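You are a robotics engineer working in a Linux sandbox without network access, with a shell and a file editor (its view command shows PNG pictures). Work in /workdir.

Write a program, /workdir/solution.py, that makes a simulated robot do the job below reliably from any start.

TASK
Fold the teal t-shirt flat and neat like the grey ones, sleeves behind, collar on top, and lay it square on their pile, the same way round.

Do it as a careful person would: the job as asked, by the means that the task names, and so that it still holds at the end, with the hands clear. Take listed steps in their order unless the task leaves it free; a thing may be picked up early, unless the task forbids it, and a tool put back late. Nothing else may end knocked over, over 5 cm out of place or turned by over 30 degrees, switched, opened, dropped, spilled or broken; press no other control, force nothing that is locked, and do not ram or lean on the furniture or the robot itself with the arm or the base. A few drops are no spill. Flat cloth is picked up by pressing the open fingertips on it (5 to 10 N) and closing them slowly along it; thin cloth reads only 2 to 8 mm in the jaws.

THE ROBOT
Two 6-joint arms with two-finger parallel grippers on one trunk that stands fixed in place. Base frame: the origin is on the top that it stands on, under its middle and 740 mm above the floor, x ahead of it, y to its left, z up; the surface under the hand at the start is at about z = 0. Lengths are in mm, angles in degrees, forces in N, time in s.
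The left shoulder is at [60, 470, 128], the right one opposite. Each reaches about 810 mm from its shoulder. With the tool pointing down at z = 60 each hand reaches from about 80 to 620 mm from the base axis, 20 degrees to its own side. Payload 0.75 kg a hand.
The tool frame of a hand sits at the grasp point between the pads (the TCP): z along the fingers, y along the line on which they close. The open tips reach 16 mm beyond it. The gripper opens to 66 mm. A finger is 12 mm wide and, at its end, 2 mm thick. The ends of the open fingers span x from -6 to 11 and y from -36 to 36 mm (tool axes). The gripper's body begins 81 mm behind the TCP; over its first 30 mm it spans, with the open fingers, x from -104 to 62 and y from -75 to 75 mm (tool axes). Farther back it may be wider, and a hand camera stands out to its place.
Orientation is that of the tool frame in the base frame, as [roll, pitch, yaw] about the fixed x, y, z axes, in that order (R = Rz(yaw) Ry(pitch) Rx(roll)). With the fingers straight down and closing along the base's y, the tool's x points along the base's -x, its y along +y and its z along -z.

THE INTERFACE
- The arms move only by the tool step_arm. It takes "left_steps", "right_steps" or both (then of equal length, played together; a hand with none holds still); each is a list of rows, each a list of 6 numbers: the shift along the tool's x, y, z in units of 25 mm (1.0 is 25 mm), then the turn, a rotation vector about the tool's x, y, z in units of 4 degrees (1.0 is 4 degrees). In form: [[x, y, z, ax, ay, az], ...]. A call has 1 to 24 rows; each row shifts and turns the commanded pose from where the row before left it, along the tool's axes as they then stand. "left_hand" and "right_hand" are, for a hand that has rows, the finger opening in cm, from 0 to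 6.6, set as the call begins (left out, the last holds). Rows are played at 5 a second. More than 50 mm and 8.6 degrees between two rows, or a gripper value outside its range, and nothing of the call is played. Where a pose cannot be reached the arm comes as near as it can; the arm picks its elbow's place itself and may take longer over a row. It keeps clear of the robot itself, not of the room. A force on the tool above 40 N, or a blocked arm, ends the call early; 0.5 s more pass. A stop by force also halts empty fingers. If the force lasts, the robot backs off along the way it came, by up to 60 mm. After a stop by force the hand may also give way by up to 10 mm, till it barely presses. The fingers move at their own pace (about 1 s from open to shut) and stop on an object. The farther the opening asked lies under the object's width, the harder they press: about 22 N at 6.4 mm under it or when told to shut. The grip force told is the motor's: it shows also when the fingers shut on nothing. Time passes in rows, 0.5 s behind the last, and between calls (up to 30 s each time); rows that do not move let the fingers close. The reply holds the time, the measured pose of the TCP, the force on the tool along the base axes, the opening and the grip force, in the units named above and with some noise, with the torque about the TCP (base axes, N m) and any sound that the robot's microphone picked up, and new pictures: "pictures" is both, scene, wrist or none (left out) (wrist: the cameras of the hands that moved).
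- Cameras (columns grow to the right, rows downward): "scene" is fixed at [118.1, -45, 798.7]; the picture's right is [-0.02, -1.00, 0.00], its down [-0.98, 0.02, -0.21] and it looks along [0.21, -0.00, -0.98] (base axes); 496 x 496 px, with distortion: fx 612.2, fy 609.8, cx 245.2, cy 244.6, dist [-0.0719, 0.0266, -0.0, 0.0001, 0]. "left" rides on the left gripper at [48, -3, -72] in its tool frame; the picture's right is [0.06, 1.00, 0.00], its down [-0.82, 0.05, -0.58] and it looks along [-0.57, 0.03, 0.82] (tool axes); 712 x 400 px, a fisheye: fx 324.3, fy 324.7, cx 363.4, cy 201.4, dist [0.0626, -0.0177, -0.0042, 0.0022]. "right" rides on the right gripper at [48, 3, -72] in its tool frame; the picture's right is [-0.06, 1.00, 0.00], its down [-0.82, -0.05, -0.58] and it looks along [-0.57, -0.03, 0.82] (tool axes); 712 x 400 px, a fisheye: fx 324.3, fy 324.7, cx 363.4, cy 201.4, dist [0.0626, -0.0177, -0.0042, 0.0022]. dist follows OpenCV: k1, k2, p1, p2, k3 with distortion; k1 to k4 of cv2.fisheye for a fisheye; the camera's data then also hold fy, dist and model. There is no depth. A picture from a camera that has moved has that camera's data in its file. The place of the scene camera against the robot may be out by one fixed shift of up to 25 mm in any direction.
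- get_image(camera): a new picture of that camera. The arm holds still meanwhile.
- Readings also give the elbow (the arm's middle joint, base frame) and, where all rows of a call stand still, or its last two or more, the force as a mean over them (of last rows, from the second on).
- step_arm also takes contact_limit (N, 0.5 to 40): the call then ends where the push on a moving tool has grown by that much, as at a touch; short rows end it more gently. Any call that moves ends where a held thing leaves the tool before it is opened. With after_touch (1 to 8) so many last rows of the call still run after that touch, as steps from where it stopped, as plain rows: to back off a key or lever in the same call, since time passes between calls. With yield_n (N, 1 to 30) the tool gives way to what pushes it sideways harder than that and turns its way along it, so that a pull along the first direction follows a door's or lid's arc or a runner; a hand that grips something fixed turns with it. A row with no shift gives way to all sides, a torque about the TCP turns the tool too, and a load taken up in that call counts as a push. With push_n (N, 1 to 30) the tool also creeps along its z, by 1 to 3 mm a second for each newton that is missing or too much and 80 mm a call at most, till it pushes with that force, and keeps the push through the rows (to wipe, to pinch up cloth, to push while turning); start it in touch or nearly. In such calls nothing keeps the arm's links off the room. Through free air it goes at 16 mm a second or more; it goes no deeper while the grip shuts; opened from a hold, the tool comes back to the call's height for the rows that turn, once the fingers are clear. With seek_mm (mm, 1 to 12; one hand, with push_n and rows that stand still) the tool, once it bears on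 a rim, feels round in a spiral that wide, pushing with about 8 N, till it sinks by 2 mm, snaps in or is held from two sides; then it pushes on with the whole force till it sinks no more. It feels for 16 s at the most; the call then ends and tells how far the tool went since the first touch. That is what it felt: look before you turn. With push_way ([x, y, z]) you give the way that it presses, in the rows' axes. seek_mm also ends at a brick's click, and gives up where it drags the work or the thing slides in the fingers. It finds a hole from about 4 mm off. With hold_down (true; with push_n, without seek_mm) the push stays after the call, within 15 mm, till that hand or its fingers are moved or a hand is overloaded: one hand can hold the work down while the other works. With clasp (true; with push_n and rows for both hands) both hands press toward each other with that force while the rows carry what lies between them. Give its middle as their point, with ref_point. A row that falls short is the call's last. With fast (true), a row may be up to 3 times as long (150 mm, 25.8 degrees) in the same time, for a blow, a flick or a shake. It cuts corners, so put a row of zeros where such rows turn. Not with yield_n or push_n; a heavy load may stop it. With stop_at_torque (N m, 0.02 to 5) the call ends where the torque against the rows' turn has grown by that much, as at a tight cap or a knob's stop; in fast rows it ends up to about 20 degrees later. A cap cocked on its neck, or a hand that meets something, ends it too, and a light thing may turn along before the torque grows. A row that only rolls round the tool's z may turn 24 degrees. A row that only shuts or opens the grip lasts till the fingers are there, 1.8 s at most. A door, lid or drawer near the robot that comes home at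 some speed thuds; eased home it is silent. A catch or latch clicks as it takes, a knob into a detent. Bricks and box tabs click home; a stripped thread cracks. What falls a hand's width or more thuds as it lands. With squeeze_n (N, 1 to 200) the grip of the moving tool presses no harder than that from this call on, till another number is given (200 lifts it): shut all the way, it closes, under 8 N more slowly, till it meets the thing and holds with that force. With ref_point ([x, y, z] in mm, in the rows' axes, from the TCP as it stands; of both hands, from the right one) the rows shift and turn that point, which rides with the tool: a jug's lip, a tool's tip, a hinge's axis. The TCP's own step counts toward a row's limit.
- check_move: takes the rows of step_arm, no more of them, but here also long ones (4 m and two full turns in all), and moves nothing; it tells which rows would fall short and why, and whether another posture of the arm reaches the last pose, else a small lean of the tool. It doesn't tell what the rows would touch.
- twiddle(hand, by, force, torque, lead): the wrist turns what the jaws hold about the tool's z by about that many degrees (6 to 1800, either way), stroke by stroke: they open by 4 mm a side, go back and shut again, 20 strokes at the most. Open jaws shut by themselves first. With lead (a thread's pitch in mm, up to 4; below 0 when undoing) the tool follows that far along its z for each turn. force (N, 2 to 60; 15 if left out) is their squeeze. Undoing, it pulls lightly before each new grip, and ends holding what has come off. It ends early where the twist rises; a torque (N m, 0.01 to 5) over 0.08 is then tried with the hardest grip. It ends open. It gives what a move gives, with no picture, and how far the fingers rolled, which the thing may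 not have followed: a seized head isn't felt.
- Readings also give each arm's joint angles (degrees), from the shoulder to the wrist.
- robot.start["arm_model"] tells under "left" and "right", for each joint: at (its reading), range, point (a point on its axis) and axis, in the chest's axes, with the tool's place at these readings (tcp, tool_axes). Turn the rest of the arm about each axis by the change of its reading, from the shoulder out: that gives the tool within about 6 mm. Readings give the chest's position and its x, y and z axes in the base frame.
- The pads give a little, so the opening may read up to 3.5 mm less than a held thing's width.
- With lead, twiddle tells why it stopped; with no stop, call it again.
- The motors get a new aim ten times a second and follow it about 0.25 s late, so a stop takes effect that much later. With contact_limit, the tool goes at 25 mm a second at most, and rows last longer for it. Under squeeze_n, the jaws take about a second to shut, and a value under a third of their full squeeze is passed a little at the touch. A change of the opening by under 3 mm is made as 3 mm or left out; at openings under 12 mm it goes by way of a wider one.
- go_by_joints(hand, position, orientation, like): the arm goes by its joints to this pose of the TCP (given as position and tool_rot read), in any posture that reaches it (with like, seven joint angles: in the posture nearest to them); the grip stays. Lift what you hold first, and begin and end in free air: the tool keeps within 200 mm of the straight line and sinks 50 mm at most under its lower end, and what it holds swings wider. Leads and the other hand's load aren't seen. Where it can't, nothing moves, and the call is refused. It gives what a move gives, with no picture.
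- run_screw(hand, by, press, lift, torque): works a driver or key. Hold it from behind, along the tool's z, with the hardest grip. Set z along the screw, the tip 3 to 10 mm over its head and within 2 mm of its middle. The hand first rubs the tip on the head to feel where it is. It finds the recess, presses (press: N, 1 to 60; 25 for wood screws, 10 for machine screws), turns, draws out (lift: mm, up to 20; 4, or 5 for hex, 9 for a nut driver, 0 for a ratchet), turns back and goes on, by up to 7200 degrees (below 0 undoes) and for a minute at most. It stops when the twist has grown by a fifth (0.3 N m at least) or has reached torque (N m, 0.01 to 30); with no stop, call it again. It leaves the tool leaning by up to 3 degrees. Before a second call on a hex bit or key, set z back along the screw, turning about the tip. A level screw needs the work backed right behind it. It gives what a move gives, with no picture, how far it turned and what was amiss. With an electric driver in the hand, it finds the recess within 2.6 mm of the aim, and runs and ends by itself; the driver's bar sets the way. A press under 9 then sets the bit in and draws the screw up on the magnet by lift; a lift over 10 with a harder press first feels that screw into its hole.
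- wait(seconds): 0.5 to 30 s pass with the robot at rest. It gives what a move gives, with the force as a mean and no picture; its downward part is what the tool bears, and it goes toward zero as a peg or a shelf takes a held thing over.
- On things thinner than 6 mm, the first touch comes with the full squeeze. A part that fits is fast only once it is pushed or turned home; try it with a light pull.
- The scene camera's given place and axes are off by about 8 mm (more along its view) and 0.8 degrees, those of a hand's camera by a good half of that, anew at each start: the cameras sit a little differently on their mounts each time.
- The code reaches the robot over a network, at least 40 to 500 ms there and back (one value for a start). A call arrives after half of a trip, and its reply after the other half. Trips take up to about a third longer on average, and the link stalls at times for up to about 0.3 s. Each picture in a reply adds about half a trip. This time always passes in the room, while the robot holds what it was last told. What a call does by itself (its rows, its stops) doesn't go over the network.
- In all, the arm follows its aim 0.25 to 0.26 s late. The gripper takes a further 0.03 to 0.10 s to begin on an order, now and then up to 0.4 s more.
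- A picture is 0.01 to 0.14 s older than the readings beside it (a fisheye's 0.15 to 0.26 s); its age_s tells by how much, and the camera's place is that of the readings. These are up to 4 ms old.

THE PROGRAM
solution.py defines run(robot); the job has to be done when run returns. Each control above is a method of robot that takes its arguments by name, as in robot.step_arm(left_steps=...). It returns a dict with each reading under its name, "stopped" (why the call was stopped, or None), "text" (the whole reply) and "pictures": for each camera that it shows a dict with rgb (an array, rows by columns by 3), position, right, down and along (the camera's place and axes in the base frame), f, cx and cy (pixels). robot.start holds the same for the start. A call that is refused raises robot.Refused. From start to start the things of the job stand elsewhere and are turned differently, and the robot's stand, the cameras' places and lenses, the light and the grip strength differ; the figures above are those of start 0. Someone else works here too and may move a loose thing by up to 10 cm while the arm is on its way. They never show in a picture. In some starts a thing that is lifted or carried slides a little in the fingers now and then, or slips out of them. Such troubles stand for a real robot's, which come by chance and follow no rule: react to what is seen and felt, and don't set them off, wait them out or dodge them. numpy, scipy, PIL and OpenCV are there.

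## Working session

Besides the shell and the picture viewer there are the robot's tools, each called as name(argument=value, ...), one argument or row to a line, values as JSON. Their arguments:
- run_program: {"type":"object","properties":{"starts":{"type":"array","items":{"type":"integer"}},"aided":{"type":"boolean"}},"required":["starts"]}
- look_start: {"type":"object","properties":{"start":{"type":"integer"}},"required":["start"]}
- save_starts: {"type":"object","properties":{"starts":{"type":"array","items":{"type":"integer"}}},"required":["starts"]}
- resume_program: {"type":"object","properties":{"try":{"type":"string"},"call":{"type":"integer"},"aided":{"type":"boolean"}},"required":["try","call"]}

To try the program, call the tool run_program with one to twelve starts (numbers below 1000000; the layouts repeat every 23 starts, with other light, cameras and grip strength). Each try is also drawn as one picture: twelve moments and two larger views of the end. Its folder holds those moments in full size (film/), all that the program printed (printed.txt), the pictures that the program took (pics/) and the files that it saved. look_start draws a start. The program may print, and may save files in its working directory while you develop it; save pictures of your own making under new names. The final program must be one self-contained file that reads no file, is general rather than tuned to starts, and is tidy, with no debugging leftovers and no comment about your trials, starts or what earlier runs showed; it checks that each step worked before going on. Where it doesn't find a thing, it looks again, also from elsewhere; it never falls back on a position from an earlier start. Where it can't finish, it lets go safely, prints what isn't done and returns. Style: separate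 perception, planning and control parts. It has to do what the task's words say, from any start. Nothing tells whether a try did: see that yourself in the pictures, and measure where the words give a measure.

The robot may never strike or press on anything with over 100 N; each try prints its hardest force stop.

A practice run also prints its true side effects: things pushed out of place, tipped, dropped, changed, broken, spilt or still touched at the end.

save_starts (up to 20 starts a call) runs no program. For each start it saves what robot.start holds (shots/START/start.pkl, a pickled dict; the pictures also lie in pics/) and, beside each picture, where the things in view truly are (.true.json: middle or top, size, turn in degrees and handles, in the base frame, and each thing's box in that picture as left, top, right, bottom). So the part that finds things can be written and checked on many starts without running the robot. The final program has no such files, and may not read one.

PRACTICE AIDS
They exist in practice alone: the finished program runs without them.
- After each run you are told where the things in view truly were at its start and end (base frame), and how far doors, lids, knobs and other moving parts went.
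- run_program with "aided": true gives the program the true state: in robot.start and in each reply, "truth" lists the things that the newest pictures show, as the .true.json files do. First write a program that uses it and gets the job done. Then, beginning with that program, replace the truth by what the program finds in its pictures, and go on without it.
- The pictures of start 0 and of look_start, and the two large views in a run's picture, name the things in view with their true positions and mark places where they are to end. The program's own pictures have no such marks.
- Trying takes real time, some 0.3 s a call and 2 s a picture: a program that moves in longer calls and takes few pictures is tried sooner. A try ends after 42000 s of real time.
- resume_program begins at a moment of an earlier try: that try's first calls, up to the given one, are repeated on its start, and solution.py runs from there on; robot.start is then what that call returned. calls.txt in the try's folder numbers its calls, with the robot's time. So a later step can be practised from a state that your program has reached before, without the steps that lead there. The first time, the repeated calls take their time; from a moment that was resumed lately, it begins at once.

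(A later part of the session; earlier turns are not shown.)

View /workdir/tmp/o.png

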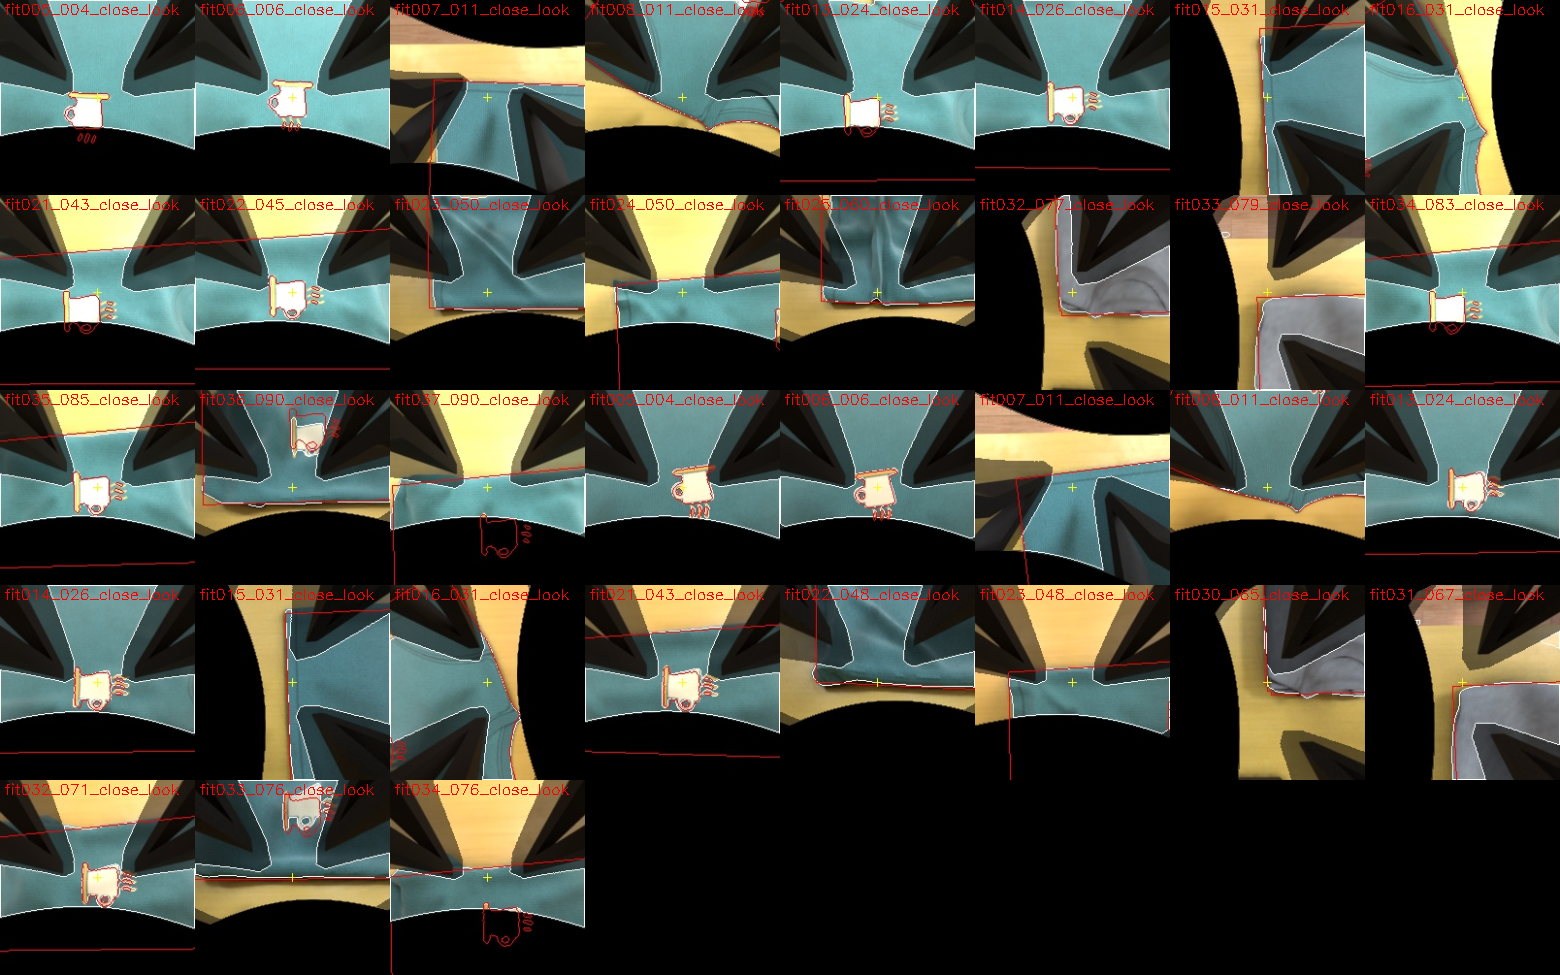

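```bash
cd /workdir; cat -n dev/sol.py | sed -n 1,420p
```

```text
     1	"""Fold the teal t-shirt like the grey ones and lay it on their pile.
     2	
     3	The shirt lies flat and face up, and stays face up throughout. Each fold is made by pinching
     4	the cloth on the fold line, lifting it and laying it down over the part that hangs: first one
     5	side with its sleeve, then the other, then the hem, then the lower half. The left hand then
     6	draws the packet by a corner up onto the pile.
     7	
     8	Lengths are in mm and angles in degrees. A thing's own frame has u along its length, away from
     9	the collar, and v to the left of that. Poses are those of the fingertips.
    10	"""
    11	from collections import namedtuple
    12	from dataclasses import dataclass, replace
    13	
    14	import cv2
    15	import numpy as np
    16	from scipy import ndimage
    17	from scipy.optimize import least_squares
    18	from scipy.spatial.transform import Rotation
    19	
    20	HANDS = ('left', 'right')
    21	Pose = namedtuple('Pose', 'tip axes')
    22	
    23	
    24	class Unfinished(Exception):
    25	    """The job cannot be carried on."""
    26	
    27	
    28	class Blocked(Unfinished):
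    29	    """A move was stopped on its way."""
    30	
    31	
    32	def heading(angle):
    33	    return np.array([np.cos(np.radians(angle)), np.sin(np.radians(angle))])
    34	
    35	
    36	def bearing(vector):
    37	    return np.degrees(np.arctan2(vector[1], vector[0]))
    38	
    39	
    40	def wrapped(angle):
    41	    return (angle + 180) % 360 - 180
    42	
    43	
    44	def pose(xy, z, yaw, pitch=0., roll=0.):
    45	    """Fingers down, closing across yaw; pitch points them toward yaw, roll to the left of it."""
    46	    turn = Rotation.from_euler('ZXY', [yaw, roll, -pitch], degrees=True).as_matrix()
    47	    return Pose(np.array([*xy, z], float), turn @ np.diag([-1., 1., -1.]))
    48	
    49	
    50	def shifted(start, x=0., y=0., z=0.):
    51	    return Pose(start.tip + [x, y, z], start.axes)
    52	
    53	
    54	# ---------------------------------------------------------------------------------------------
    55	# Perception
    56	# ---------------------------------------------------------------------------------------------
    57	
    58	HALF_OUTLINE = [(-1, 0), (-2, 14), (-7, 38), (-11, 48), (-18, 57), (-8, 68), (-3, 77), (19, 137),
    59	                (34, 172), (96, 274), (106, 281), (204, 220), (190, 184), (483, 182)]
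    60	SHOULDER, HEM = 32., 461.               # u of the two ends of a side fold
    61	UNFOLDED = 600.                         # an edge this far out cuts nothing off the outline
    62	PILE_LENGTH, PILE_WIDTH, PILE_TOP = 244., 215., 41.
    63	FINGERS_IN_PICTURE = [[(0, 165), (100, 150), (250, 112), (278, 125), (280, 165), (215, 400), (0, 400)],
    64	                      [(724, 195), (480, 122), (440, 135), (438, 185), (500, 400), (724, 400)]]
    65	
    66	
    67	class DistanceMap:
    68	    """Signed distance to a region of the shirt's frame, negative inside."""
    69	    CORNER, SIZE = np.array([-150., -400.]), 800
    70	
    71	    def __init__(self, inside):
    72	        self.values = ndimage.distance_transform_edt(~inside) - ndimage.distance_transform_edt(inside)
    73	
    74	    @classmethod
    75	    def cells(cls):
    76	        return cls.CORNER + np.stack(np.mgrid[:cls.SIZE, :cls.SIZE], -1)
    77	
    78	    @classmethod
    79	    def of_outline(cls, half):
    80	        corners = np.array(half + [(u, -v) for u, v in reversed(half)]) - cls.CORNER
    81	        blank = np.zeros((cls.SIZE, cls.SIZE), np.uint8)
    82	        return cls(cv2.fillPoly(blank, [corners[:, ::-1].astype(np.int32)], 1) > 0)
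    83	
    84	    def middle(self):
    85	        return self.CORNER + np.unravel_index(self.values.argmin(), self.values.shape)
    86	
    87	    def __call__(self, uv):
    88	        return ndimage.map_coordinates(self.values, np.moveaxis(uv - self.CORNER, -1, 0), order=1, mode='nearest')
    89	
    90	
    91	OUTLINE = DistanceMap.of_outline(HALF_OUTLINE)
    92	
    93	
    94	@dataclass(frozen=True)
    95	class Thing:
    96	    """Something that lies at xy, with its u along yaw."""
    97	    xy: np.ndarray
    98	    yaw: float
    99	    sizes: tuple = ()
   100	
   101	    def point(self, u, v):
   102	        return self.xy + u * heading(self.yaw) + v * heading(self.yaw + 90)
   103	
   104	    def local(self, xy):
   105	        return (xy - self.xy) @ np.array([heading(self.yaw), heading(self.yaw + 90)]).T
   106	
   107	    def moved(self, shift, turn=0., pivot=None):
   108	        pivot = self.xy if pivot is None else pivot
   109	        arm = self.xy - pivot
   110	        return replace(self, xy=pivot + shift + arm[0] * heading(turn) + arm[1] * heading(turn + 90),
   111	                       yaw=self.yaw + turn)
   112	
   113	
   114	@dataclass(frozen=True)
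   115	class Shirt(Thing):
   116	    """xy is the neck. sizes: left edge at shoulder and hem, right edge likewise, and length."""
   117	    levels: tuple = (3.,)
   118	    motif: DistanceMap = None
   119	    SURROUND = np.inf                   # how far round it nothing has its colour
   120	
   121	    @staticmethod
   122	    def shows_in(rgb):
   123	        red, green = rgb[..., 0], rgb[..., 1]
   124	        return green - red > np.maximum(4, .06 * (green + red))
   125	
   126	    def edges(self, u):
   127	        """How far the left and the right fold lie from the middle at u."""
   128	        share = (u - SHOULDER) / (HEM - SHOULDER)
   129	        return tuple(top + (low - top) * share for top, low in (self.sizes[:2], self.sizes[2:4]))
   130	
   131	    def distance(self, xy):
   132	        uv = self.local(xy)
   133	        u, v = uv[..., 0], uv[..., 1]
   134	        left, right = self.edges(u)
   135	        parts = [OUTLINE(uv), v - left, -v - right, u - self.sizes[4]]
   136	        return np.maximum.reduce(parts + ([-self.motif(uv)] if self.motif else []))
   137	
   138	
   139	@dataclass(frozen=True)
   140	class Pile(Thing):
   141	    """xy is the middle."""
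   142	    levels: tuple = (12., PILE_TOP - 8)
   143	    SURROUND = 40.
   144	
   145	    @staticmethod
   146	    def shows_in(rgb):
   147	        red, blue = rgb[..., 0], rgb[..., 2]
   148	        return (red - blue < .2 * (red + blue)) & (red + blue > 50) & ~Shirt.shows_in(rgb)
   149	
   150	    def distance(self, xy):
   151	        return (np.abs(self.local(xy)) - [PILE_LENGTH / 2, PILE_WIDTH / 2]).max(-1)
   152	
   153	
   154	def project(picture, points):
   155	    """Column and row of base-frame points, and whether the lens shows them well."""
   156	    x, y, z = np.moveaxis((points - picture['position']) @ np.array(
   157	        [picture['right'], picture['down'], picture['along']]).T, -1, 0)
   158	    off_axis, k = np.hypot(x, y) + 1e-9, picture['dist']
   159	    angle = np.arctan2(off_axis, z)
   160	    if picture['model'] == 'fisheye':
   161	        radius, good = angle * np.polyval([*k[3::-1], 1], angle ** 2), angle < np.radians(60)
   162	    else:
   163	        slope, good = np.tan(np.minimum(angle, 1)), angle < np.radians(40)
   164	        radius = slope * np.polyval([k[4], k[1], k[0], 1], slope ** 2)
   165	    return (picture['cx'] + picture['f'] * radius * x / off_axis,
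   166	            picture['cy'] + picture['fy'] * radius * y / off_axis, good)
   167	
   168	
   169	def clear_pixels(picture, camera):
   170	    """The pixels that the camera's own open fingers do not cover."""
   171	    clear = np.ones(picture['rgb'].shape[:2], np.uint8)
   172	    if camera in HANDS:
   173	        for finger in map(np.array, FINGERS_IN_PICTURE):
   174	            if camera == 'right':
   175	                finger[:, 0] = 724 - finger[:, 0]
   176	            cv2.fillPoly(clear, [finger.astype(np.int32)], 0)
   177	    return cv2.erode(clear, np.ones((7, 7), np.uint8), borderValue=0)
   178	
   179	
   180	class View:
   181	    """A picture laid out on a level square round centre, with the cells that show one kind of thing."""
   182	    CELL = 1.5
   183	
   184	    def __init__(self, picture, camera, thing, centre, radius):
   185	        self.eye, self.z = np.array(picture['position']), np.mean(thing.levels)
   186	        self.centre, self.radius = np.array(centre, float), radius
   187	        self.cells = self.square(radius, self.CELL)
   188	        points = np.dstack([self.cells, np.full(self.cells.shape[:2], self.z)])
   189	        column, row, good = project(picture, points)
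   190	        where = column.astype(np.float32), row.astype(np.float32)
   191	        self.rgb = cv2.remap(cv2.GaussianBlur(picture['rgb'].astype(np.float32), (0, 0), 1), *where, cv2.INTER_LINEAR)
   192	        self.seen = good & (cv2.remap(clear_pixels(picture, camera), *where, cv2.INTER_NEAREST) > 0)
   193	        share = ndimage.gaussian_filter((thing.shows_in(self.rgb) & self.seen) * 1., 2)
   194	        self.found = self.seen & (share > .5 * ndimage.gaussian_filter(self.seen * 1., 2))
   195	        border = ndimage.binary_dilation(self.found) & ~ndimage.binary_erosion(self.found)
   196	        self.rim = points[border & ndimage.binary_erosion(self.seen, iterations=3)][::7]
   197	
   198	    def square(self, radius, cell):
   199	        steps = np.arange(-radius, radius + cell / 2, cell)
   200	        return self.centre + np.stack(np.meshgrid(steps, steps, indexing='ij'), -1)
   201	
   202	    def distance(self, thing, points, tilt=(0., 0.), rise=0.):
   203	        """How far the rays to points miss the thing's silhouette, given an error of the camera's place."""
   204	        pivot, turn = np.array([*self.centre, self.z]), Rotation.from_rotvec([*tilt, 0], degrees=True)
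   205	        eye, rays = pivot + turn.apply(self.eye - pivot) + [0, 0, rise], turn.apply(points - self.eye)
   206	        drop = np.minimum(rays[:, 2:], -1)
   207	        return np.minimum.reduce([thing.distance(eye[:2] + rays[:, :2] * (z - eye[2]) / drop) for z in thing.levels])
   208	
   209	
   210	Match = namedtuple('Match', 'thing spill lack area')
   211	Doubt = namedtuple('Doubt', 'shift turn size tilt rise focus')
   212	FROM_AFAR = Doubt(shift=30., turn=5., size=12., tilt=.7, rise=15., focus=np.inf)
   213	FROM_ABOVE = Doubt(shift=30., turn=5., size=12., tilt=3., rise=8., focus=np.inf)
   214	FROM_NEAR = Doubt(shift=6., turn=3., size=5., tilt=3., rise=5., focus=60.)
   215	
   216	
   217	def search(view, thing, reach, turns):
   218	    """The shift and turn of the thing, tried on a coarse grid, that best covers what the view shows."""
   219	    every, cell = 4, 4 * view.CELL
   220	    steps = int(reach / cell)
   221	    votes = (np.where(view.found, 1, -1) * view.seen)[::every, ::every].astype(np.float32)
   222	    shifts = cell * (steps - np.stack(np.mgrid[:2 * steps + 1, :2 * steps + 1], -1))
   223	    pivot, tried = view.cells[view.found].mean(0), []
   224	    for turn in turns:
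   225	        turned = thing.moved(0., turn, pivot)
   226	        distance = turned.distance(view.square(view.radius + steps * cell, cell))
   227	        pattern = np.select([distance < 0, distance < thing.SURROUND], [1, -1]).astype(np.float32)
   228	        score = cv2.matchTemplate(pattern, votes, cv2.TM_CCORR) - 20 * (shifts ** 2).sum(-1) / reach ** 2
   229	        best = np.unravel_index(score.argmax(), score.shape)
   230	        tried.append((score[best], turn, turned.moved(shifts[best])))
   231	    return max(tried, key=lambda entry: entry[:2])[2]
   232	
   233	
   234	def fit(view, thing, doubt):
   235	    """Adjust the thing and the camera's error to the rim in the view; the rim near its centre counts most.
   236	
   237	    The match tells the areas that show the thing outside its outline, and that do not inside it.
   238	    """
   239	    spread = np.array([doubt.shift] * 2 + [doubt.turn] + [doubt.tilt] * 2 + [doubt.rise] + [doubt.size] * len(thing.sizes))
   240	    noise = 2 * (1 + (np.linalg.norm(view.rim[:, :2] - view.centre, axis=1) / doubt.focus) ** 2)
   241	
   242	    def trial(change):
   243	        change = change * spread
   244	        resized = replace(thing, sizes=tuple(np.add(thing.sizes, change[6:])))
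   245	        return resized.moved(change[:2], change[2], view.centre), change[3:5], change[5]
   246	
   247	    def errors(change, slack):
   248	        tried, tilt, rise = trial(change)
   249	        miss = view.distance(tried, view.rim, tilt, rise) / (noise + slack)
   250	        return np.concatenate([.5 * np.sign(miss) * np.sqrt(2 * np.log1p(miss ** 2 / 2)), change])
   251	
   252	    change = np.zeros(len(spread))
   253	    for slack in (8., 0.) if len(view.rim) else ():
   254	        change = least_squares(errors, change, args=(slack,), max_nfev=30).x
   255	    thing, tilt, rise = trial(change)
   256	    seen = view.seen & (np.linalg.norm(view.cells - view.centre, axis=-1) < 2 * doubt.focus)
   257	    points = np.column_stack([view.cells[seen], np.full(seen.sum(), view.z)])
   258	    distance, found = view.distance(thing, points, tilt, rise), view.found[seen]
   259	    areas = (found & (distance > 8) & (distance < 150), ~found & (distance < -8), distance < 0)
   260	    return Match(thing, *(area.sum() * view.CELL ** 2 for area in areas))
   261	
   262	
   263	def misfit(match):
   264	    return (match.spill + match.lack + 1) / (match.area + 1)
   265	
   266	
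   267	def read_motif(view, shirt):
   268	    """The print on the shirt's front, which marks the shirt where its outline does not."""
   269	    holes = view.seen & ~view.found & (shirt.distance(view.cells) < -50)
   270	    holes &= view.rgb.sum(-1) > np.median(view.rgb[view.found].sum(-1))
   271	    where = (shirt.point(*np.moveaxis(DistanceMap.cells(), -1, 0)[..., None]) - view.cells[0, 0]) / view.CELL
   272	    motif = ndimage.map_coordinates(holes * 1., np.moveaxis(where, -1, 0), order=1) > .5
   273	    return DistanceMap(motif) if motif.sum() > 300 else None
   274	
   275	
   276	def collar_forward(view, pile):
   277	    """The pile with its u pointing away from the side where the neckline shows."""
   278	    grey = view.rgb.mean(-1)
   279	    lines = np.abs(ndimage.gaussian_filter(grey, 1) - ndimage.gaussian_filter(grey, 4))
   280	
   281	    def neckline(turned):
   282	        u, v = np.moveaxis(turned.local(view.cells), -1, 0)
   283	        window = (u > -90) & (u < -35) & (np.abs(v) < 60) & ndimage.binary_erosion(view.found, iterations=6)
   284	        return lines[window].mean() if window.sum() > 300 else 0.
   285	
   286	    return max((replace(pile, yaw=wrapped(pile.yaw + turn)) for turn in (0, 90, 180, 270)), key=neckline)
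   287	
   288	
   289	# ---------------------------------------------------------------------------------------------
   290	# Planning
   291	# ---------------------------------------------------------------------------------------------
   292	
   293	SHOULDERS = {'left': np.array([60., 470., 128.]), 'right': np.array([60., -470., 128.])}
   294	UPPER_ARM, FOREARM, WRIST_TO_TIP, TCP_TO_TIP = 306., 300., 216., 16.
   295	GRIPPER_CORNERS = np.array([[x, side * y, z] for side in (1, -1) for x, y, z in (
   296	    (62, 75, -97), (-40, 75, -97), (-104, 25, -97), (-130, 25, -136), (0, 75, -127))], float)
   297	PARKED = {'left': pose((260, 400), 200, -60), 'right': pose((220, -470), 300, 45)}
   298	
   299	Grip = namedtuple('Grip', 'xy yaw pitch')
   300	Leg = namedtuple('Leg', 'stops pace')
   301	
   302	
   303	def above(grip, z):
   304	    return pose(grip.xy, z, grip.yaw, grip.pitch)
   305	
   306	
   307	def wrist(hand, at):
   308	    """The wrist's place, from the shoulder."""
   309	    return at.tip - WRIST_TO_TIP * at.axes[:, 2] - SHOULDERS[hand]
   310	
   311	
   312	def in_reach(hand, at):
   313	    """Whether the arm gets there without being stretched out or its wrist bent to the limit."""
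   314	    offset = wrist(hand, at)
   315	    length, level = np.linalg.norm(offset), np.hypot(*offset[:2])
   316	    inner = np.arccos(np.clip((FOREARM ** 2 + length ** 2 - UPPER_ARM ** 2) / (2 * FOREARM * length), -1, 1))
   317	    slope = np.arctan2(offset[2], level) - inner
   318	    forearm = np.array([*(offset[:2] / level * np.cos(slope)), np.sin(slope)])
   319	    return (length <= np.interp(at.tip[2], [30, 150], [590, 562])
   320	            and forearm @ at.axes[:, 2] >= np.cos(np.radians(116)))
   321	
   322	
   323	def reachable(hand, at):
   324	    """The pose, with the fingers tilted away from the shoulder as far as the arm needs."""
   325	    hinge = np.append(heading(bearing(at.tip - SHOULDERS[hand]) - 90), 0)
   326	    for tilt in np.arange(0, 90, .5):
   327	        tilted = Pose(at.tip, Rotation.from_rotvec(hinge * tilt, degrees=True).as_matrix() @ at.axes)
   328	        if in_reach(hand, tilted):
   329	            return tilted
   330	    raise Unfinished(f'the {hand} hand cannot reach {np.round(at.tip)}')
   331	
   332	
   333	def mast_clearance(hand, at):
   334	    """The room between the arm and the camera mast, which stands on the base axis."""
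   335	    corners = at.tip + GRIPPER_CORNERS @ at.axes.T
   336	    gripper = np.hypot(corners[:, 0], corners[:, 1]) - np.where(corners[:, 2] < 70, 55, 25)
   337	    joint = SHOULDERS[hand] + wrist(hand, at)
   338	    links = np.vstack([np.linspace(SHOULDERS[hand], joint, 30), np.linspace(joint, at.tip - 106 * at.axes[:, 2], 5)])
   339	    return min(gripper.min(), np.hypot(links[:, 0], links[:, 1]).min() - 65)
   340	
   341	
   342	def easiest_grip(hand, xy, yaw):
   343	    """The grip nearest to upright and to yaw that is in reach and clear of the mast."""
   344	    def cost(grip):
   345	        at = above(grip, 4)
   346	        return (1.5 * (grip.yaw - yaw) ** 2 + grip.pitch ** 2 + 300 * max(0, np.linalg.norm(wrist(hand, at)) - 587)
   347	                + 40 * max(0, 45 - mast_clearance(hand, at)))
   348	
   349	    return min((Grip(xy, yaw + twist, pitch) for twist in range(-35, 36, 5) for pitch in range(-40, 41, 2)), key=cost)
   350	
   351	
   352	def camera_on(target, distance, azimuth, elevation):
   353	    """The pose from which a hand's camera looks at target."""
   354	    axes = pose((0, 0), 0, azimuth, 55 - elevation).axes
   355	    return Pose(np.array(target, float) - axes @ (distance * np.array([-.57, 0, .82]) + [48, 0, -88]), axes)
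   356	
   357	
   358	class SideFold:
   359	    """A fold along the shirt: the left hand pinches its line at the hem, the right at the shoulder."""
   360	    cloth_top = 4.
   361	    line = (0., 0.)                     # v of the fold at the shoulder and at the hem
   362	
   363	    def __init__(self, seen):
   364	        hem, shoulder = seen['left'].point(HEM, self.line[1]), seen['right'].point(SHOULDER, self.line[0])
   365	        self.middle, self.yaw = (hem + shoulder) / 2, bearing(hem - shoulder)
   366	        self.span = np.linalg.norm(hem - shoulder) - 3
   367	        self.grips = {'left': easiest_grip('left', hem, self.yaw - 180),
   368	                      'right': easiest_grip('right', shoulder, self.yaw)}
   369	
   370	    def hands(self, middle, yaw, z, leans=(0, 0), pitches=(0, 0), twist=.6):
   371	        """The line held taut along yaw; a lean points the fingers to the left of it."""
   372	        reach, turn = self.span / 2 * heading(yaw), yaw - self.yaw
   373	        left, right = self.grips['left'].yaw + 180 - self.yaw, self.grips['right'].yaw - self.yaw
   374	        return {'left': pose(middle + reach, z, self.yaw + turn - 180 + twist * left, pitches[0], -leans[0]),
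   375	                'right': pose(middle - reach, z, self.yaw + turn + twist * right, pitches[1], leans[1])}
   376	
   377	    def across(self, distance):
   378	        return self.middle + distance * heading(self.yaw + 90)
   379	
   380	    def lift(self):
   381	        pitches = [self.grips[hand].pitch for hand in HANDS]
   382	        return self.hands(self.across(-np.sign(self.line[0]) * 20), self.yaw, 50, pitches=pitches, twist=1)
   383	
   384	
   385	class LeftSide(SideFold):
   386	    """The shirt is lifted clear, turned across the table, and laid down toward the robot."""
   387	    line = (106., 96.)
   388	    LAID_AT = np.array([160., -108.])
   389	
   390	    def approach(self):
   391	        return [{hand: pose((np.clip(grip.xy[0], 250, 400), grip.xy[1] + aside), 200, yaw)
   392	                 for (hand, grip), aside, yaw in zip(self.grips.items(), (100, -150), (-90, 0))}]
   393	
   394	    def swing(self, ahead, z, lean, pitch=0, yaw=90):
   395	        return self.hands(self.LAID_AT + [ahead, 0], yaw, z, (lean, .4 * lean), (pitch, 0))
   396	
   397	    def carry(self):
   398	        rising = self.hands(np.array([max(345, self.middle[0] + 15), self.middle[1] - 60]), self.yaw + 20, 220,
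   399	                            pitches=(self.grips['left'].pitch, self.grips['right'].pitch / 2))
   400	        return [Leg([rising, self.swing(200, 390, -15, 0, 60), self.swing(290, 405, -35, 10),
   401	                     self.swing(375, 405, -40, 10), self.swing(375, 405, -40, 10)], 45),
   402	                Leg([self.swing(325, 335, -40, 10), self.swing(185, 180, -30), self.swing(75, 72, -22),
   403	                     self.swing(15, 20, -18), self.swing(0, 12, -18)], 28)]
   404	
   405	    def leave(self):
   406	        return self.swing(-10, 60, -10)
   407	
   408	
   409	class RightSide(SideFold):
   410	    """The line is drawn back over the shirt till the side hangs, and laid down over it again."""
   411	    line = (-106., -76.)
   412	
   413	    def approach(self):
   414	        return [{hand: above(grip, 100) for hand, grip in self.grips.items()}]
   415	
   416	    def swing(self, back, z, lean):
   417	        return self.hands(self.across(back), self.yaw, z, (lean, lean))
   418	
   419	    def carry(self):
   420	        return [Leg([self.swing(*stop) for stop in (
```

```bash
cd /workdir; cat -n dev/sol.py | sed -n 420,860p
```

```text
   420	        return [Leg([self.swing(*stop) for stop in (
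   421	            (100, 115, 15), (170, 190, 25), (160, 160, 30), (90, 90, 35), (20, 22, 35), (0, 12, 35))], 24)]
   422	
   423	    def leave(self):
   424	        return self.swing(-25, 55, 35)
   425	
   426	
   427	class CrossFold:
   428	    """A fold across the strip: each hand pinches its line just inside one edge."""
   429	    cloth_top = 9.
   430	    line = 0.                           # u of the fold
   431	    INSET = 18.
   432	
   433	    def __init__(self, seen):
   434	        left = seen['left'].point(self.line, seen['left'].edges(self.line)[0] - self.INSET)
   435	        right = seen['right'].point(self.line, self.INSET - seen['right'].edges(self.line)[1])
   436	        self.yaw = seen['scene'].yaw
   437	        crowding = max(0, 168 - np.linalg.norm(left - right))
   438	        self.grips = {'left': Grip(left, self.yaw - 90, 12 + .3 * crowding),
   439	                      'right': Grip(right, self.yaw - 90, -.25 * crowding)}
   440	
   441	    def hands(self, along, z, leans=(0, 0), aside=0.):
   442	        """The line moved toward the hem and to the left; a lean points the fingers toward the hem."""
   443	        shift = along * heading(self.yaw) + aside * heading(self.yaw + 90)
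   444	        return {hand: pose(grip.xy + shift, z, grip.yaw, grip.pitch, lean)
   445	                for (hand, grip), lean in zip(self.grips.items(), leans)}
   446	
   447	    def approach(self):
   448	        return [self.hands(0, 90)]
   449	
   450	
   451	class HemTuck(CrossFold):
   452	    """The line is drawn back toward the collar till the hem hangs, and laid down over it again."""
   453	    line = 385.
   454	
   455	    def swing(self, along, z, lean):
   456	        return self.hands(along, z, (lean, lean))
   457	
   458	    def lift(self):
   459	        return self.hands(-20, 45)
   460	
   461	    def carry(self):
   462	        return [Leg([self.swing(-155, 110, -38)] * 2, 22),
   463	                Leg([self.swing(*stop) for stop in (
   464	                    (-142, 83, -38), (-87, 74, -33), (-37, 51, -28), (2, 14, -22))], 18)]
   465	
   466	    def leave(self):
   467	        return self.swing(22, 70, -10)
   468	
   469	
   470	class HalfFold(CrossFold):
   471	    """The line goes in an arc about the tucked end, which draws the upper half over the lower.
   472	
   473	    The upper half is laid a little to the right, since the tow draws it to the left.
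   474	    """
   475	    line = 228.
   476	    SHEAR = 20.
   477	
   478	    def lift(self):
   479	        return self.hands(4, 45)
   480	
   481	    def carry(self):
   482	        lower = HemTuck.line - self.line
   483	        stops = []
   484	        for angle in (40, 65, 90, 115, 140, 158, 170):
   485	            along = lower - (lower + 6) * heading(angle)[0]
   486	            stops.append(self.hands(along, 10 + min(lower + 6, 140) * heading(angle)[1],
   487	                                    (np.interp(angle, [40, 130], [0, -22]), 0),
   488	                                    -self.SHEAR * np.clip(along / (2 * lower - 60), 0, 1)))
   489	        return [Leg(stops, 25)]
   490	
   491	
   492	Stage = namedtuple('Stage', 'name sizes level fold')
   493	FLAT = Stage('flat', (UNFOLDED,) * 5, 3., LeftSide)
   494	ONE_SIDE = Stage('one side under', (106., 96.) + (UNFOLDED,) * 3, 5., RightSide)
   495	STRIP = Stage('both sides under', (110., 98., 100., 75., UNFOLDED), 7., HemTuck)
   496	TUCKED = Stage('hem under', (110., 98., 100., 75., 390.), 9., HalfFold)
   497	ON_PILE = Stage('on the pile', (110., 98., 100., 75., 235.), PILE_TOP + 14, None)
   498	
   499	
   500	def unlikeness(match, stage):
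   501	    """How badly a fitted shirt agrees with the picture and with the sizes that the stage should have."""
   502	    return misfit(match) + .002 * np.maximum(np.abs(np.subtract(match.thing.sizes, stage.sizes)) - 15, 0).sum()
   503	
   504	
   505	def trailing(corners, yaw):
   506	    """Steps along a polyline for the packet's far left corner, with the yaw that the packet takes on.
   507	
   508	    Like a trailer, it swings till its middle follows the corner.
   509	    """
   510	    corner_angle, swing_length = 41., 145.
   511	    marks = np.append(0, np.cumsum(np.linalg.norm(np.diff(corners, axis=0), axis=1)))
   512	    along = np.linspace(0, marks[-1], int(np.ceil(marks[-1] / 20)) + 1)
   513	    points = np.column_stack([np.interp(along, marks, column) for column in np.transpose(corners)])
   514	    steps = []
   515	    for step, point in zip(np.diff(points, axis=0), points[1:]):
   516	        settled = bearing(step) - corner_angle
   517	        remains = np.tan(np.radians(yaw - settled) / 2) * np.exp(-np.linalg.norm(step) / swing_length)
   518	        yaw = settled + 2 * np.degrees(np.arctan(remains))
   519	        steps.append((point, yaw))
   520	    return steps
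   521	
   522	
   523	def towing(xy, z, yaw):
   524	    return pose(xy, z, yaw - 90, 0, -20)
   525	
   526	
   527	def tow_way(start, yaw, pile):
   528	    """The left hand's way that draws the packet over the pile's edge and leaves it square on top."""
   529	    end = pile.point(PILE_LENGTH / 2 - 7, PILE_WIDTH / 2 - 17)
   530	    aside = heading(bearing(end - start) + 90)
   531	    ways = [trailing([start, (start + end) / 2 + bow * aside, end], yaw) for bow in range(-80, 81, 4)]
   532	    way = min(ways, key=lambda steps: abs(wrapped(steps[-1][1] - pile.yaw + 2)))
   533	    if abs(wrapped(way[-1][1] - pile.yaw)) > 12:
   534	        raise Unfinished('the pile is turned so that the shirt cannot be drawn square onto it')
   535	    heights = np.interp(range(len(way)), [0, 5, len(way) - 8, len(way) - 1], [35, PILE_TOP + 59, PILE_TOP + 59, PILE_TOP + 21])
   536	    return [{'left': towing(xy, z, turned)} for (xy, turned), z in zip(way, heights)]
   537	
   538	
   539	def overview(xy):
   540	    """The left hand's pose for a look down at xy."""
   541	    return pose(np.add(xy, (-10, -85)), 300, 90, -18)
   542	
   543	
   544	# ---------------------------------------------------------------------------------------------
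   545	# Control
   546	# ---------------------------------------------------------------------------------------------
   547	
   548	WIDE, AJAR = 66., 26.                   # finger openings
   549	
   550	
   551	def between(start, stops, pace, turn):
   552	    """Evenly spaced steps from start through the stops, each a dict of poses by hand."""
   553	    steps = []
   554	    for stop in stops:
   555	        turns = {hand: Rotation.from_matrix(start[hand].axes.T @ to.axes).as_rotvec() for hand, to in stop.items()}
   556	        count = max(1, *(int(np.ceil(max(np.linalg.norm(to.tip - start[hand].tip) / pace,
   557	                                         np.degrees(np.linalg.norm(turns[hand])) / turn))) for hand, to in stop.items()))
   558	        steps += [{hand: Pose(start[hand].tip + share * (to.tip - start[hand].tip),
   559	                              start[hand].axes @ Rotation.from_rotvec(share * turns[hand]).as_matrix())
   560	                   for hand, to in stop.items()} for share in np.arange(1, count + 1) / count]
   561	        start = stop
   562	    return steps
   563	
   564	
   565	def row(start, end):
   566	    shift = end.tip - start.tip - TCP_TO_TIP * (end.axes[:, 2] - start.axes[:, 2])
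   567	    turn = Rotation.from_matrix(start.axes.T @ end.axes).as_rotvec(degrees=True)
   568	    return [float(value) for value in (*(start.axes.T @ shift / 25), *(turn / 4))]
   569	
   570	
   571	class Arms:
   572	    """Moves the hands through poses. The rows are relative, so it keeps track of what is commanded."""
   573	
   574	    def __init__(self, robot):
   575	        self.robot, self.reading = robot, robot.start
   576	        self.aim = {hand: self.measured(hand, rounding=5) for hand in HANDS}
   577	
   578	    def measured(self, hand, rounding=.1):
   579	        angles = rounding * np.round(np.array(self.reading[f'{hand}_tool_rot']) / rounding)
   580	        axes = Rotation.from_euler('xyz', angles, degrees=True).as_matrix()
   581	        return Pose(np.array(self.reading[f'{hand}_position']) + TCP_TO_TIP * axes[:, 2], axes)
   582	
   583	    def gap(self, hand):
   584	        return self.reading[f'{hand}_finger_gap']
   585	
   586	    def picture(self, camera):
   587	        return self.robot.get_image(camera=camera)['pictures'][camera]
   588	
   589	    def move(self, stops, pace=46, rest=0, opening=None, **options):
   590	        """Go through the stops at pace mm a row. A call that ends early is taken up where the hands are."""
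   591	        hands = list(stops[0])
   592	        wanted = [{hand: reachable(hand, to) for hand, to in step.items()} for step in between(self.aim, stops, pace, 8)]
   593	        wanted += wanted[-1:] * rest
   594	        if opening is not None:
   595	            options.update({f'{hand}_hand': opening / 10 for hand in hands})
   596	        setbacks = 0
   597	        while wanted:
   598	            wanted = between(self.aim, wanted, 47, 8.4)
   599	            steps, wanted = wanted[:24], wanted[24:]
   600	            rows = {f'{hand}_steps': [row(one[hand], other[hand]) for one, other in zip([self.aim] + steps, steps)]
   601	                    for hand in hands}
   602	            self.reading = {**self.reading, **self.robot.step_arm(**rows, **options)}
   603	            self.aim.update(steps[-1])
   604	            trouble = self.reading['stopped'] or next(
   605	                (words for words in ('out of reach', 'short by') if words in self.reading['text']), None)
   606	            if trouble:
   607	                self.aim.update({hand: self.measured(hand) for hand in hands})
   608	                setbacks += 1
   609	                if setbacks > 5 or 'force' in trouble or 'blocked' in trouble:
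   610	                    raise Blocked(f'a move was stopped: {trouble}')
   611	                away = np.array([sum(np.linalg.norm(step[hand].tip - self.aim[hand].tip) for hand in hands)
   612	                                 for step in steps])
   613	                wanted = steps[np.flatnonzero(away < away.min() + 1)[-1] + 1:] + wanted
   614	
   615	    def stay(self, hands, rows, **options):
   616	        self.move([{hand: self.aim[hand] for hand in hands}] * rows, **options)
   617	
   618	    def settle(self, stop):
   619	        """Move by what the readings lack of the stop: the soft joints leave the hands short of their aim."""
   620	        self.aim.update({hand: Pose(self.measured(hand).tip, self.aim[hand].axes) for hand in stop})
   621	        self.move([stop], pace=15)
   622	
   623	    def pinch(self, grips, cloth_top, opening):
   624	        """Press the open fingertips on the cloth and close them along it."""
   625	        self.move([{hand: above(grip, cloth_top + 12) for hand, grip in grips.items()}], pace=15, opening=opening)
   626	        self.settle({hand: above(grip, cloth_top + 5) for hand, grip in grips.items()})
   627	        self.stay(grips, 5, push_n=8)
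   628	        self.move([{hand: shifted(self.aim[hand], z=.1 * step) for hand in grips} for step in range(1, 7)], opening=0)
   629	        for hand in grips:
   630	            axes = self.aim[hand].axes
   631	            self.aim[hand] = Pose(self.measured(hand).tip + 12 * axes[:, 2], axes)
   632	
   633	    def let_go(self, hands):
   634	        self.stay(hands, 1, opening=AJAR)
   635	
   636	    def rise(self, hands, by=60):
   637	        self.move([{hand: shifted(self.aim[hand], z=by) for hand in hands}], pace=30)
   638	
   639	    def look(self, stop):
   640	        """Go there with open fingers, and return the pictures of those hands."""
   641	        self.move([stop], rest=2, opening=WIDE)
   642	        return {hand: self.picture(hand) for hand in stop}
   643	
   644	
   645	# ---------------------------------------------------------------------------------------------
   646	# The job
   647	# ---------------------------------------------------------------------------------------------
   648	
   649	class Moved(Unfinished):
   650	    """A thing is not where it was seen."""
   651	
   652	
   653	class Job:
   654	    BOTH_LAYERS, ANY_CLOTH = 2.75, 1.2      # finger gaps with the cloth doubled in them
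   655	
   656	    def __init__(self, robot):
   657	        self.arms = Arms(robot)
   658	        self.motif = None
   659	
   660	    def model(self, stage, yaw):
   661	        return Shirt(np.zeros(2), yaw, stage.sizes, (stage.level,), self.motif)
   662	
   663	    def table_pictures(self):
   664	        """Pictures of the table, first from the fixed camera and then from each hand."""
   665	        self.arms.move([PARKED], rest=1)
   666	        for _ in range(2):
   667	            yield 'scene', self.arms.picture('scene')
   668	        for hand, side in zip(HANDS, (1, -1)):
   669	            picture = self.arms.look({hand: camera_on((300, -100, 0), 450, -90 * side, 70)})[hand]
   670	            self.arms.move([PARKED])
   671	            yield hand, picture
   672	
   673	    def survey(self, stages):
   674	        """Find the shirt, and which of these stages it is at."""
   675	        for camera, picture in self.table_pictures():
   676	            view = View(picture, camera, self.model(stages[0], 0.), (300, 0), 480)
   677	            if view.found.sum() * view.CELL ** 2 < 20000:
   678	                continue
   679	            matches = []
   680	            for stage in stages:
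   681	                shirt = self.model(stage, 90.)
   682	                shirt = shirt.moved(view.cells[view.found].mean(0) - shirt.point(230, 0))
   683	                shirt = search(view, shirt, 130, range(-180, 180, 6) if stage is FLAT else range(-30, 31, 6))
   684	                matches.append((fit(view, shirt, FROM_AFAR if camera == 'scene' else FROM_ABOVE), stage))
   685	            match, stage = min(matches, key=lambda entry: unlikeness(*entry))
   686	            if unlikeness(match, stage) < .1:
   687	                if stage is FLAT:
   688	                    self.motif = read_motif(view, match.thing)
   689	                return stage, replace(match.thing, yaw=wrapped(match.thing.yaw), motif=self.motif)
   690	        raise Unfinished('the shirt is not seen lying flat')
   691	
   692	    def close_look(self, hand, picture, thing, reach=0):
   693	        """The thing as it lies under this hand; with a reach, it is first searched for that far round."""
   694	        view = View(picture, hand, thing, self.arms.measured(hand).tip[:2], 150)
   695	        if view.found.any():
   696	            match = fit(view, search(view, thing, reach, [0]) if reach else thing, FROM_NEAR)
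   697	            if misfit(match) < .25:
   698	                return match.thing
   699	        raise Moved('a thing is not where it was seen')
   700	
   701	    def by_its_print(self, shirt):
   702	        """The shirt, shifted to where a close look finds its print: the fixed camera may be centimetres out."""
   703	        for _ in range(3 if shirt.motif else 0):
   704	            spot = shirt.point(*shirt.motif.middle())
   705	            picture = self.arms.look({'right': pose(spot + [10, 0], 60, 0)})['right']
   706	            shift = self.close_look('right', picture, shirt, 54).point(*shirt.motif.middle()) - spot
   707	            shirt = shirt.moved(shift)
   708	            if np.linalg.norm(shift) < 15:
   709	                break
   710	        return shirt
   711	
   712	    def home_in(self, fold, seen, hands):
   713	        """Hover over the grips and correct them by each hand's own picture, till the hands are over them."""
   714	        plan = fold(seen)
   715	        for _ in range(3):
   716	            hovering = {hand: above(plan.grips[hand], fold.cloth_top + 45) for hand in hands}
   717	            for hand, picture in self.arms.look(hovering).items():
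   718	                seen[hand] = self.close_look(hand, picture, seen[hand])
   719	            plan = fold(seen)
   720	            if all(np.linalg.norm(plan.grips[hand].xy - hovering[hand].tip[:2]) < 15 for hand in hands):
   721	                return plan
   722	        raise Moved('the shirt does not stay where it is seen')
   723	
   724	    def take_hold(self, fold, shirt):
   725	        """Pinch the fold's line and lift it a little. A hand that has too little cloth tries again, wider."""
   726	        seen = dict.fromkeys(('scene', *HANDS), self.by_its_print(shirt))
   727	        self.arms.rise(['right'], 50)
   728	        self.arms.move(fold(seen).approach(), opening=WIDE)
   729	        hands = HANDS
   730	        for opening, enough in ((40, self.BOTH_LAYERS), (52, self.BOTH_LAYERS), (52, self.ANY_CLOTH)):
   731	            plan = self.home_in(fold, seen, hands)
   732	            self.arms.pinch({hand: plan.grips[hand] for hand in hands}, fold.cloth_top, opening)
   733	            self.arms.move([plan.lift()], pace=30)
   734	            hands = [hand for hand in HANDS if self.arms.gap(hand) < enough]
   735	            if not hands:
   736	                return plan
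   737	            self.arms.move([{hand: above(grip, fold.cloth_top + 6) for hand, grip in plan.grips.items()}], pace=20)
   738	            self.arms.let_go(hands)
   739	            self.arms.rise(hands, 35)
   740	        raise Unfinished('the fingers do not get hold of the cloth')
   741	
   742	    def make(self, fold, shirt):
   743	        """Make the fold; the hands are still shut at its end."""
   744	        plan = self.take_hold(fold, shirt)
   745	        for leg in plan.carry():
   746	            self.arms.move(leg.stops, leg.pace)
   747	        return plan
   748	
   749	    def fold_sides_and_hem(self):
   750	        stages = [FLAT, ONE_SIDE, STRIP, TUCKED]
   751	        for _ in range(8):
   752	            stage, shirt = self.survey(stages)
   753	            if stage is TUCKED:
   754	                return shirt
   755	            try:
   756	                plan = self.make(stage.fold, shirt)
   757	                self.arms.let_go(HANDS)
   758	                self.arms.move([plan.leave()])
   759	            except (Moved, Blocked):
   760	                self.withdraw()
   761	        raise Unfinished('the sides and the hem do not stay folded under')
   762	
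   763	    def pile_from_above(self, spot):
   764	        picture = self.arms.look({'left': overview(spot)})['left']
   765	        pile = Pile(np.array(spot, float), 0.)
   766	        view = View(picture, 'left', pile, spot, 330)
   767	        if not view.found.any():
   768	            return None
   769	        pile = search(view, pile, 240, range(-90, 90, 6))
   770	        view = View(picture, 'left', pile, pile.xy, 180)
   771	        match = fit(view, collar_forward(view, pile), FROM_ABOVE)
   772	        return match.thing if misfit(match) < .3 and match.area > .5 * PILE_LENGTH * PILE_WIDTH else None
   773	
   774	    def find_pile(self):
   775	        """The pile as the left hand finds it at its two left corners, and as it shows from above."""
   776	        for spot in ((420, 440), (420, 440), (380, 640), (420, 240)):
   777	            seen = self.pile_from_above(spot)
   778	            if seen and np.linalg.norm(seen.xy - spot) > 40:
   779	                spot = seen.xy
   780	                seen = self.pile_from_above(spot)
   781	            if not seen:
   782	                continue
   783	            try:
   784	                corners, pile = [], seen
   785	                for u in (-PILE_LENGTH / 2 + 30, PILE_LENGTH / 2 - 10):
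   786	                    hovering = towing(pile.point(u, PILE_WIDTH / 2 - 17), PILE_TOP + 45, pile.yaw)
   787	                    pile = self.close_look('left', self.arms.look({'left': hovering})['left'], pile, 48)
   788	                    corners.append(pile.point(u, PILE_WIDTH / 2))
   789	            except Moved:
   790	                continue
   791	            finally:
   792	                self.arms.rise(['left'], 80)
   793	            turn = wrapped(bearing(corners[1] - corners[0]) - pile.yaw)
   794	            return pile.moved(0., turn, corners[1]), seen, spot
   795	        raise Unfinished('the pile of grey shirts is not found')
   796	
   797	    def tow(self, yaw, pile):
   798	        """The left hand, which still holds the fold, draws the packet onto the pile."""
   799	        self.arms.let_go(['right'])
   800	        watching = camera_on((*pile.point(-50, -80), 30), 480, 80, 38)
   801	        self.arms.move([{'right': shifted(self.arms.aim['right'], y=-10, z=60)}, {'right': watching}])
   802	        self.arms.move(tow_way(self.arms.measured('left').tip[:2], yaw, pile), pace=30)
   803	        self.arms.let_go(['left'])
   804	        self.arms.move([{'left': shifted(self.arms.aim['left'], x=10, z=70)}], pace=30)
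   805	
   806	    def inspect(self, pile, spot):
   807	        picture = self.arms.look({'left': overview(spot)})['left']
   808	        shirt = self.model(ON_PILE, pile.yaw)
   809	        shirt = shirt.moved(pile.xy - shirt.point(112, 0))
   810	        view = View(picture, 'left', shirt, pile.xy, 240)
   811	        if not view.found.any():
   812	            raise Unfinished('the shirt is not seen on the pile')
   813	        match = fit(view, search(view, shirt, 100, range(-30, 31, 6)), FROM_ABOVE)
   814	        return match
   815	
   816	    def withdraw(self):
   817	        self.arms.let_go(HANDS)
   818	        self.arms.rise(HANDS)
   819	
   820	    def do(self):
   821	        shirt = self.fold_sides_and_hem()
   822	        pile, seen, spot = self.find_pile()
   823	        self.arms.move([{'left': PARKED['left']}])
   824	        plan = self.make(HalfFold, shirt)
   825	        self.tow(plan.yaw, pile)
   826	        self.inspect(seen, spot)
   827	
   828	
   829	def run(robot):
   830	    job = Job(robot)
   831	    try:
   832	        job.do()
   833	        print('The shirt is folded and lies on the pile.')
   834	    except (Unfinished, robot.Refused) as trouble:
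   835	        print(f'Not done: {trouble}.')
   836	        try:
   837	            job.withdraw()
   838	        except (Unfinished, robot.Refused):
   839	            print('The hands could not be drawn clear.')
```

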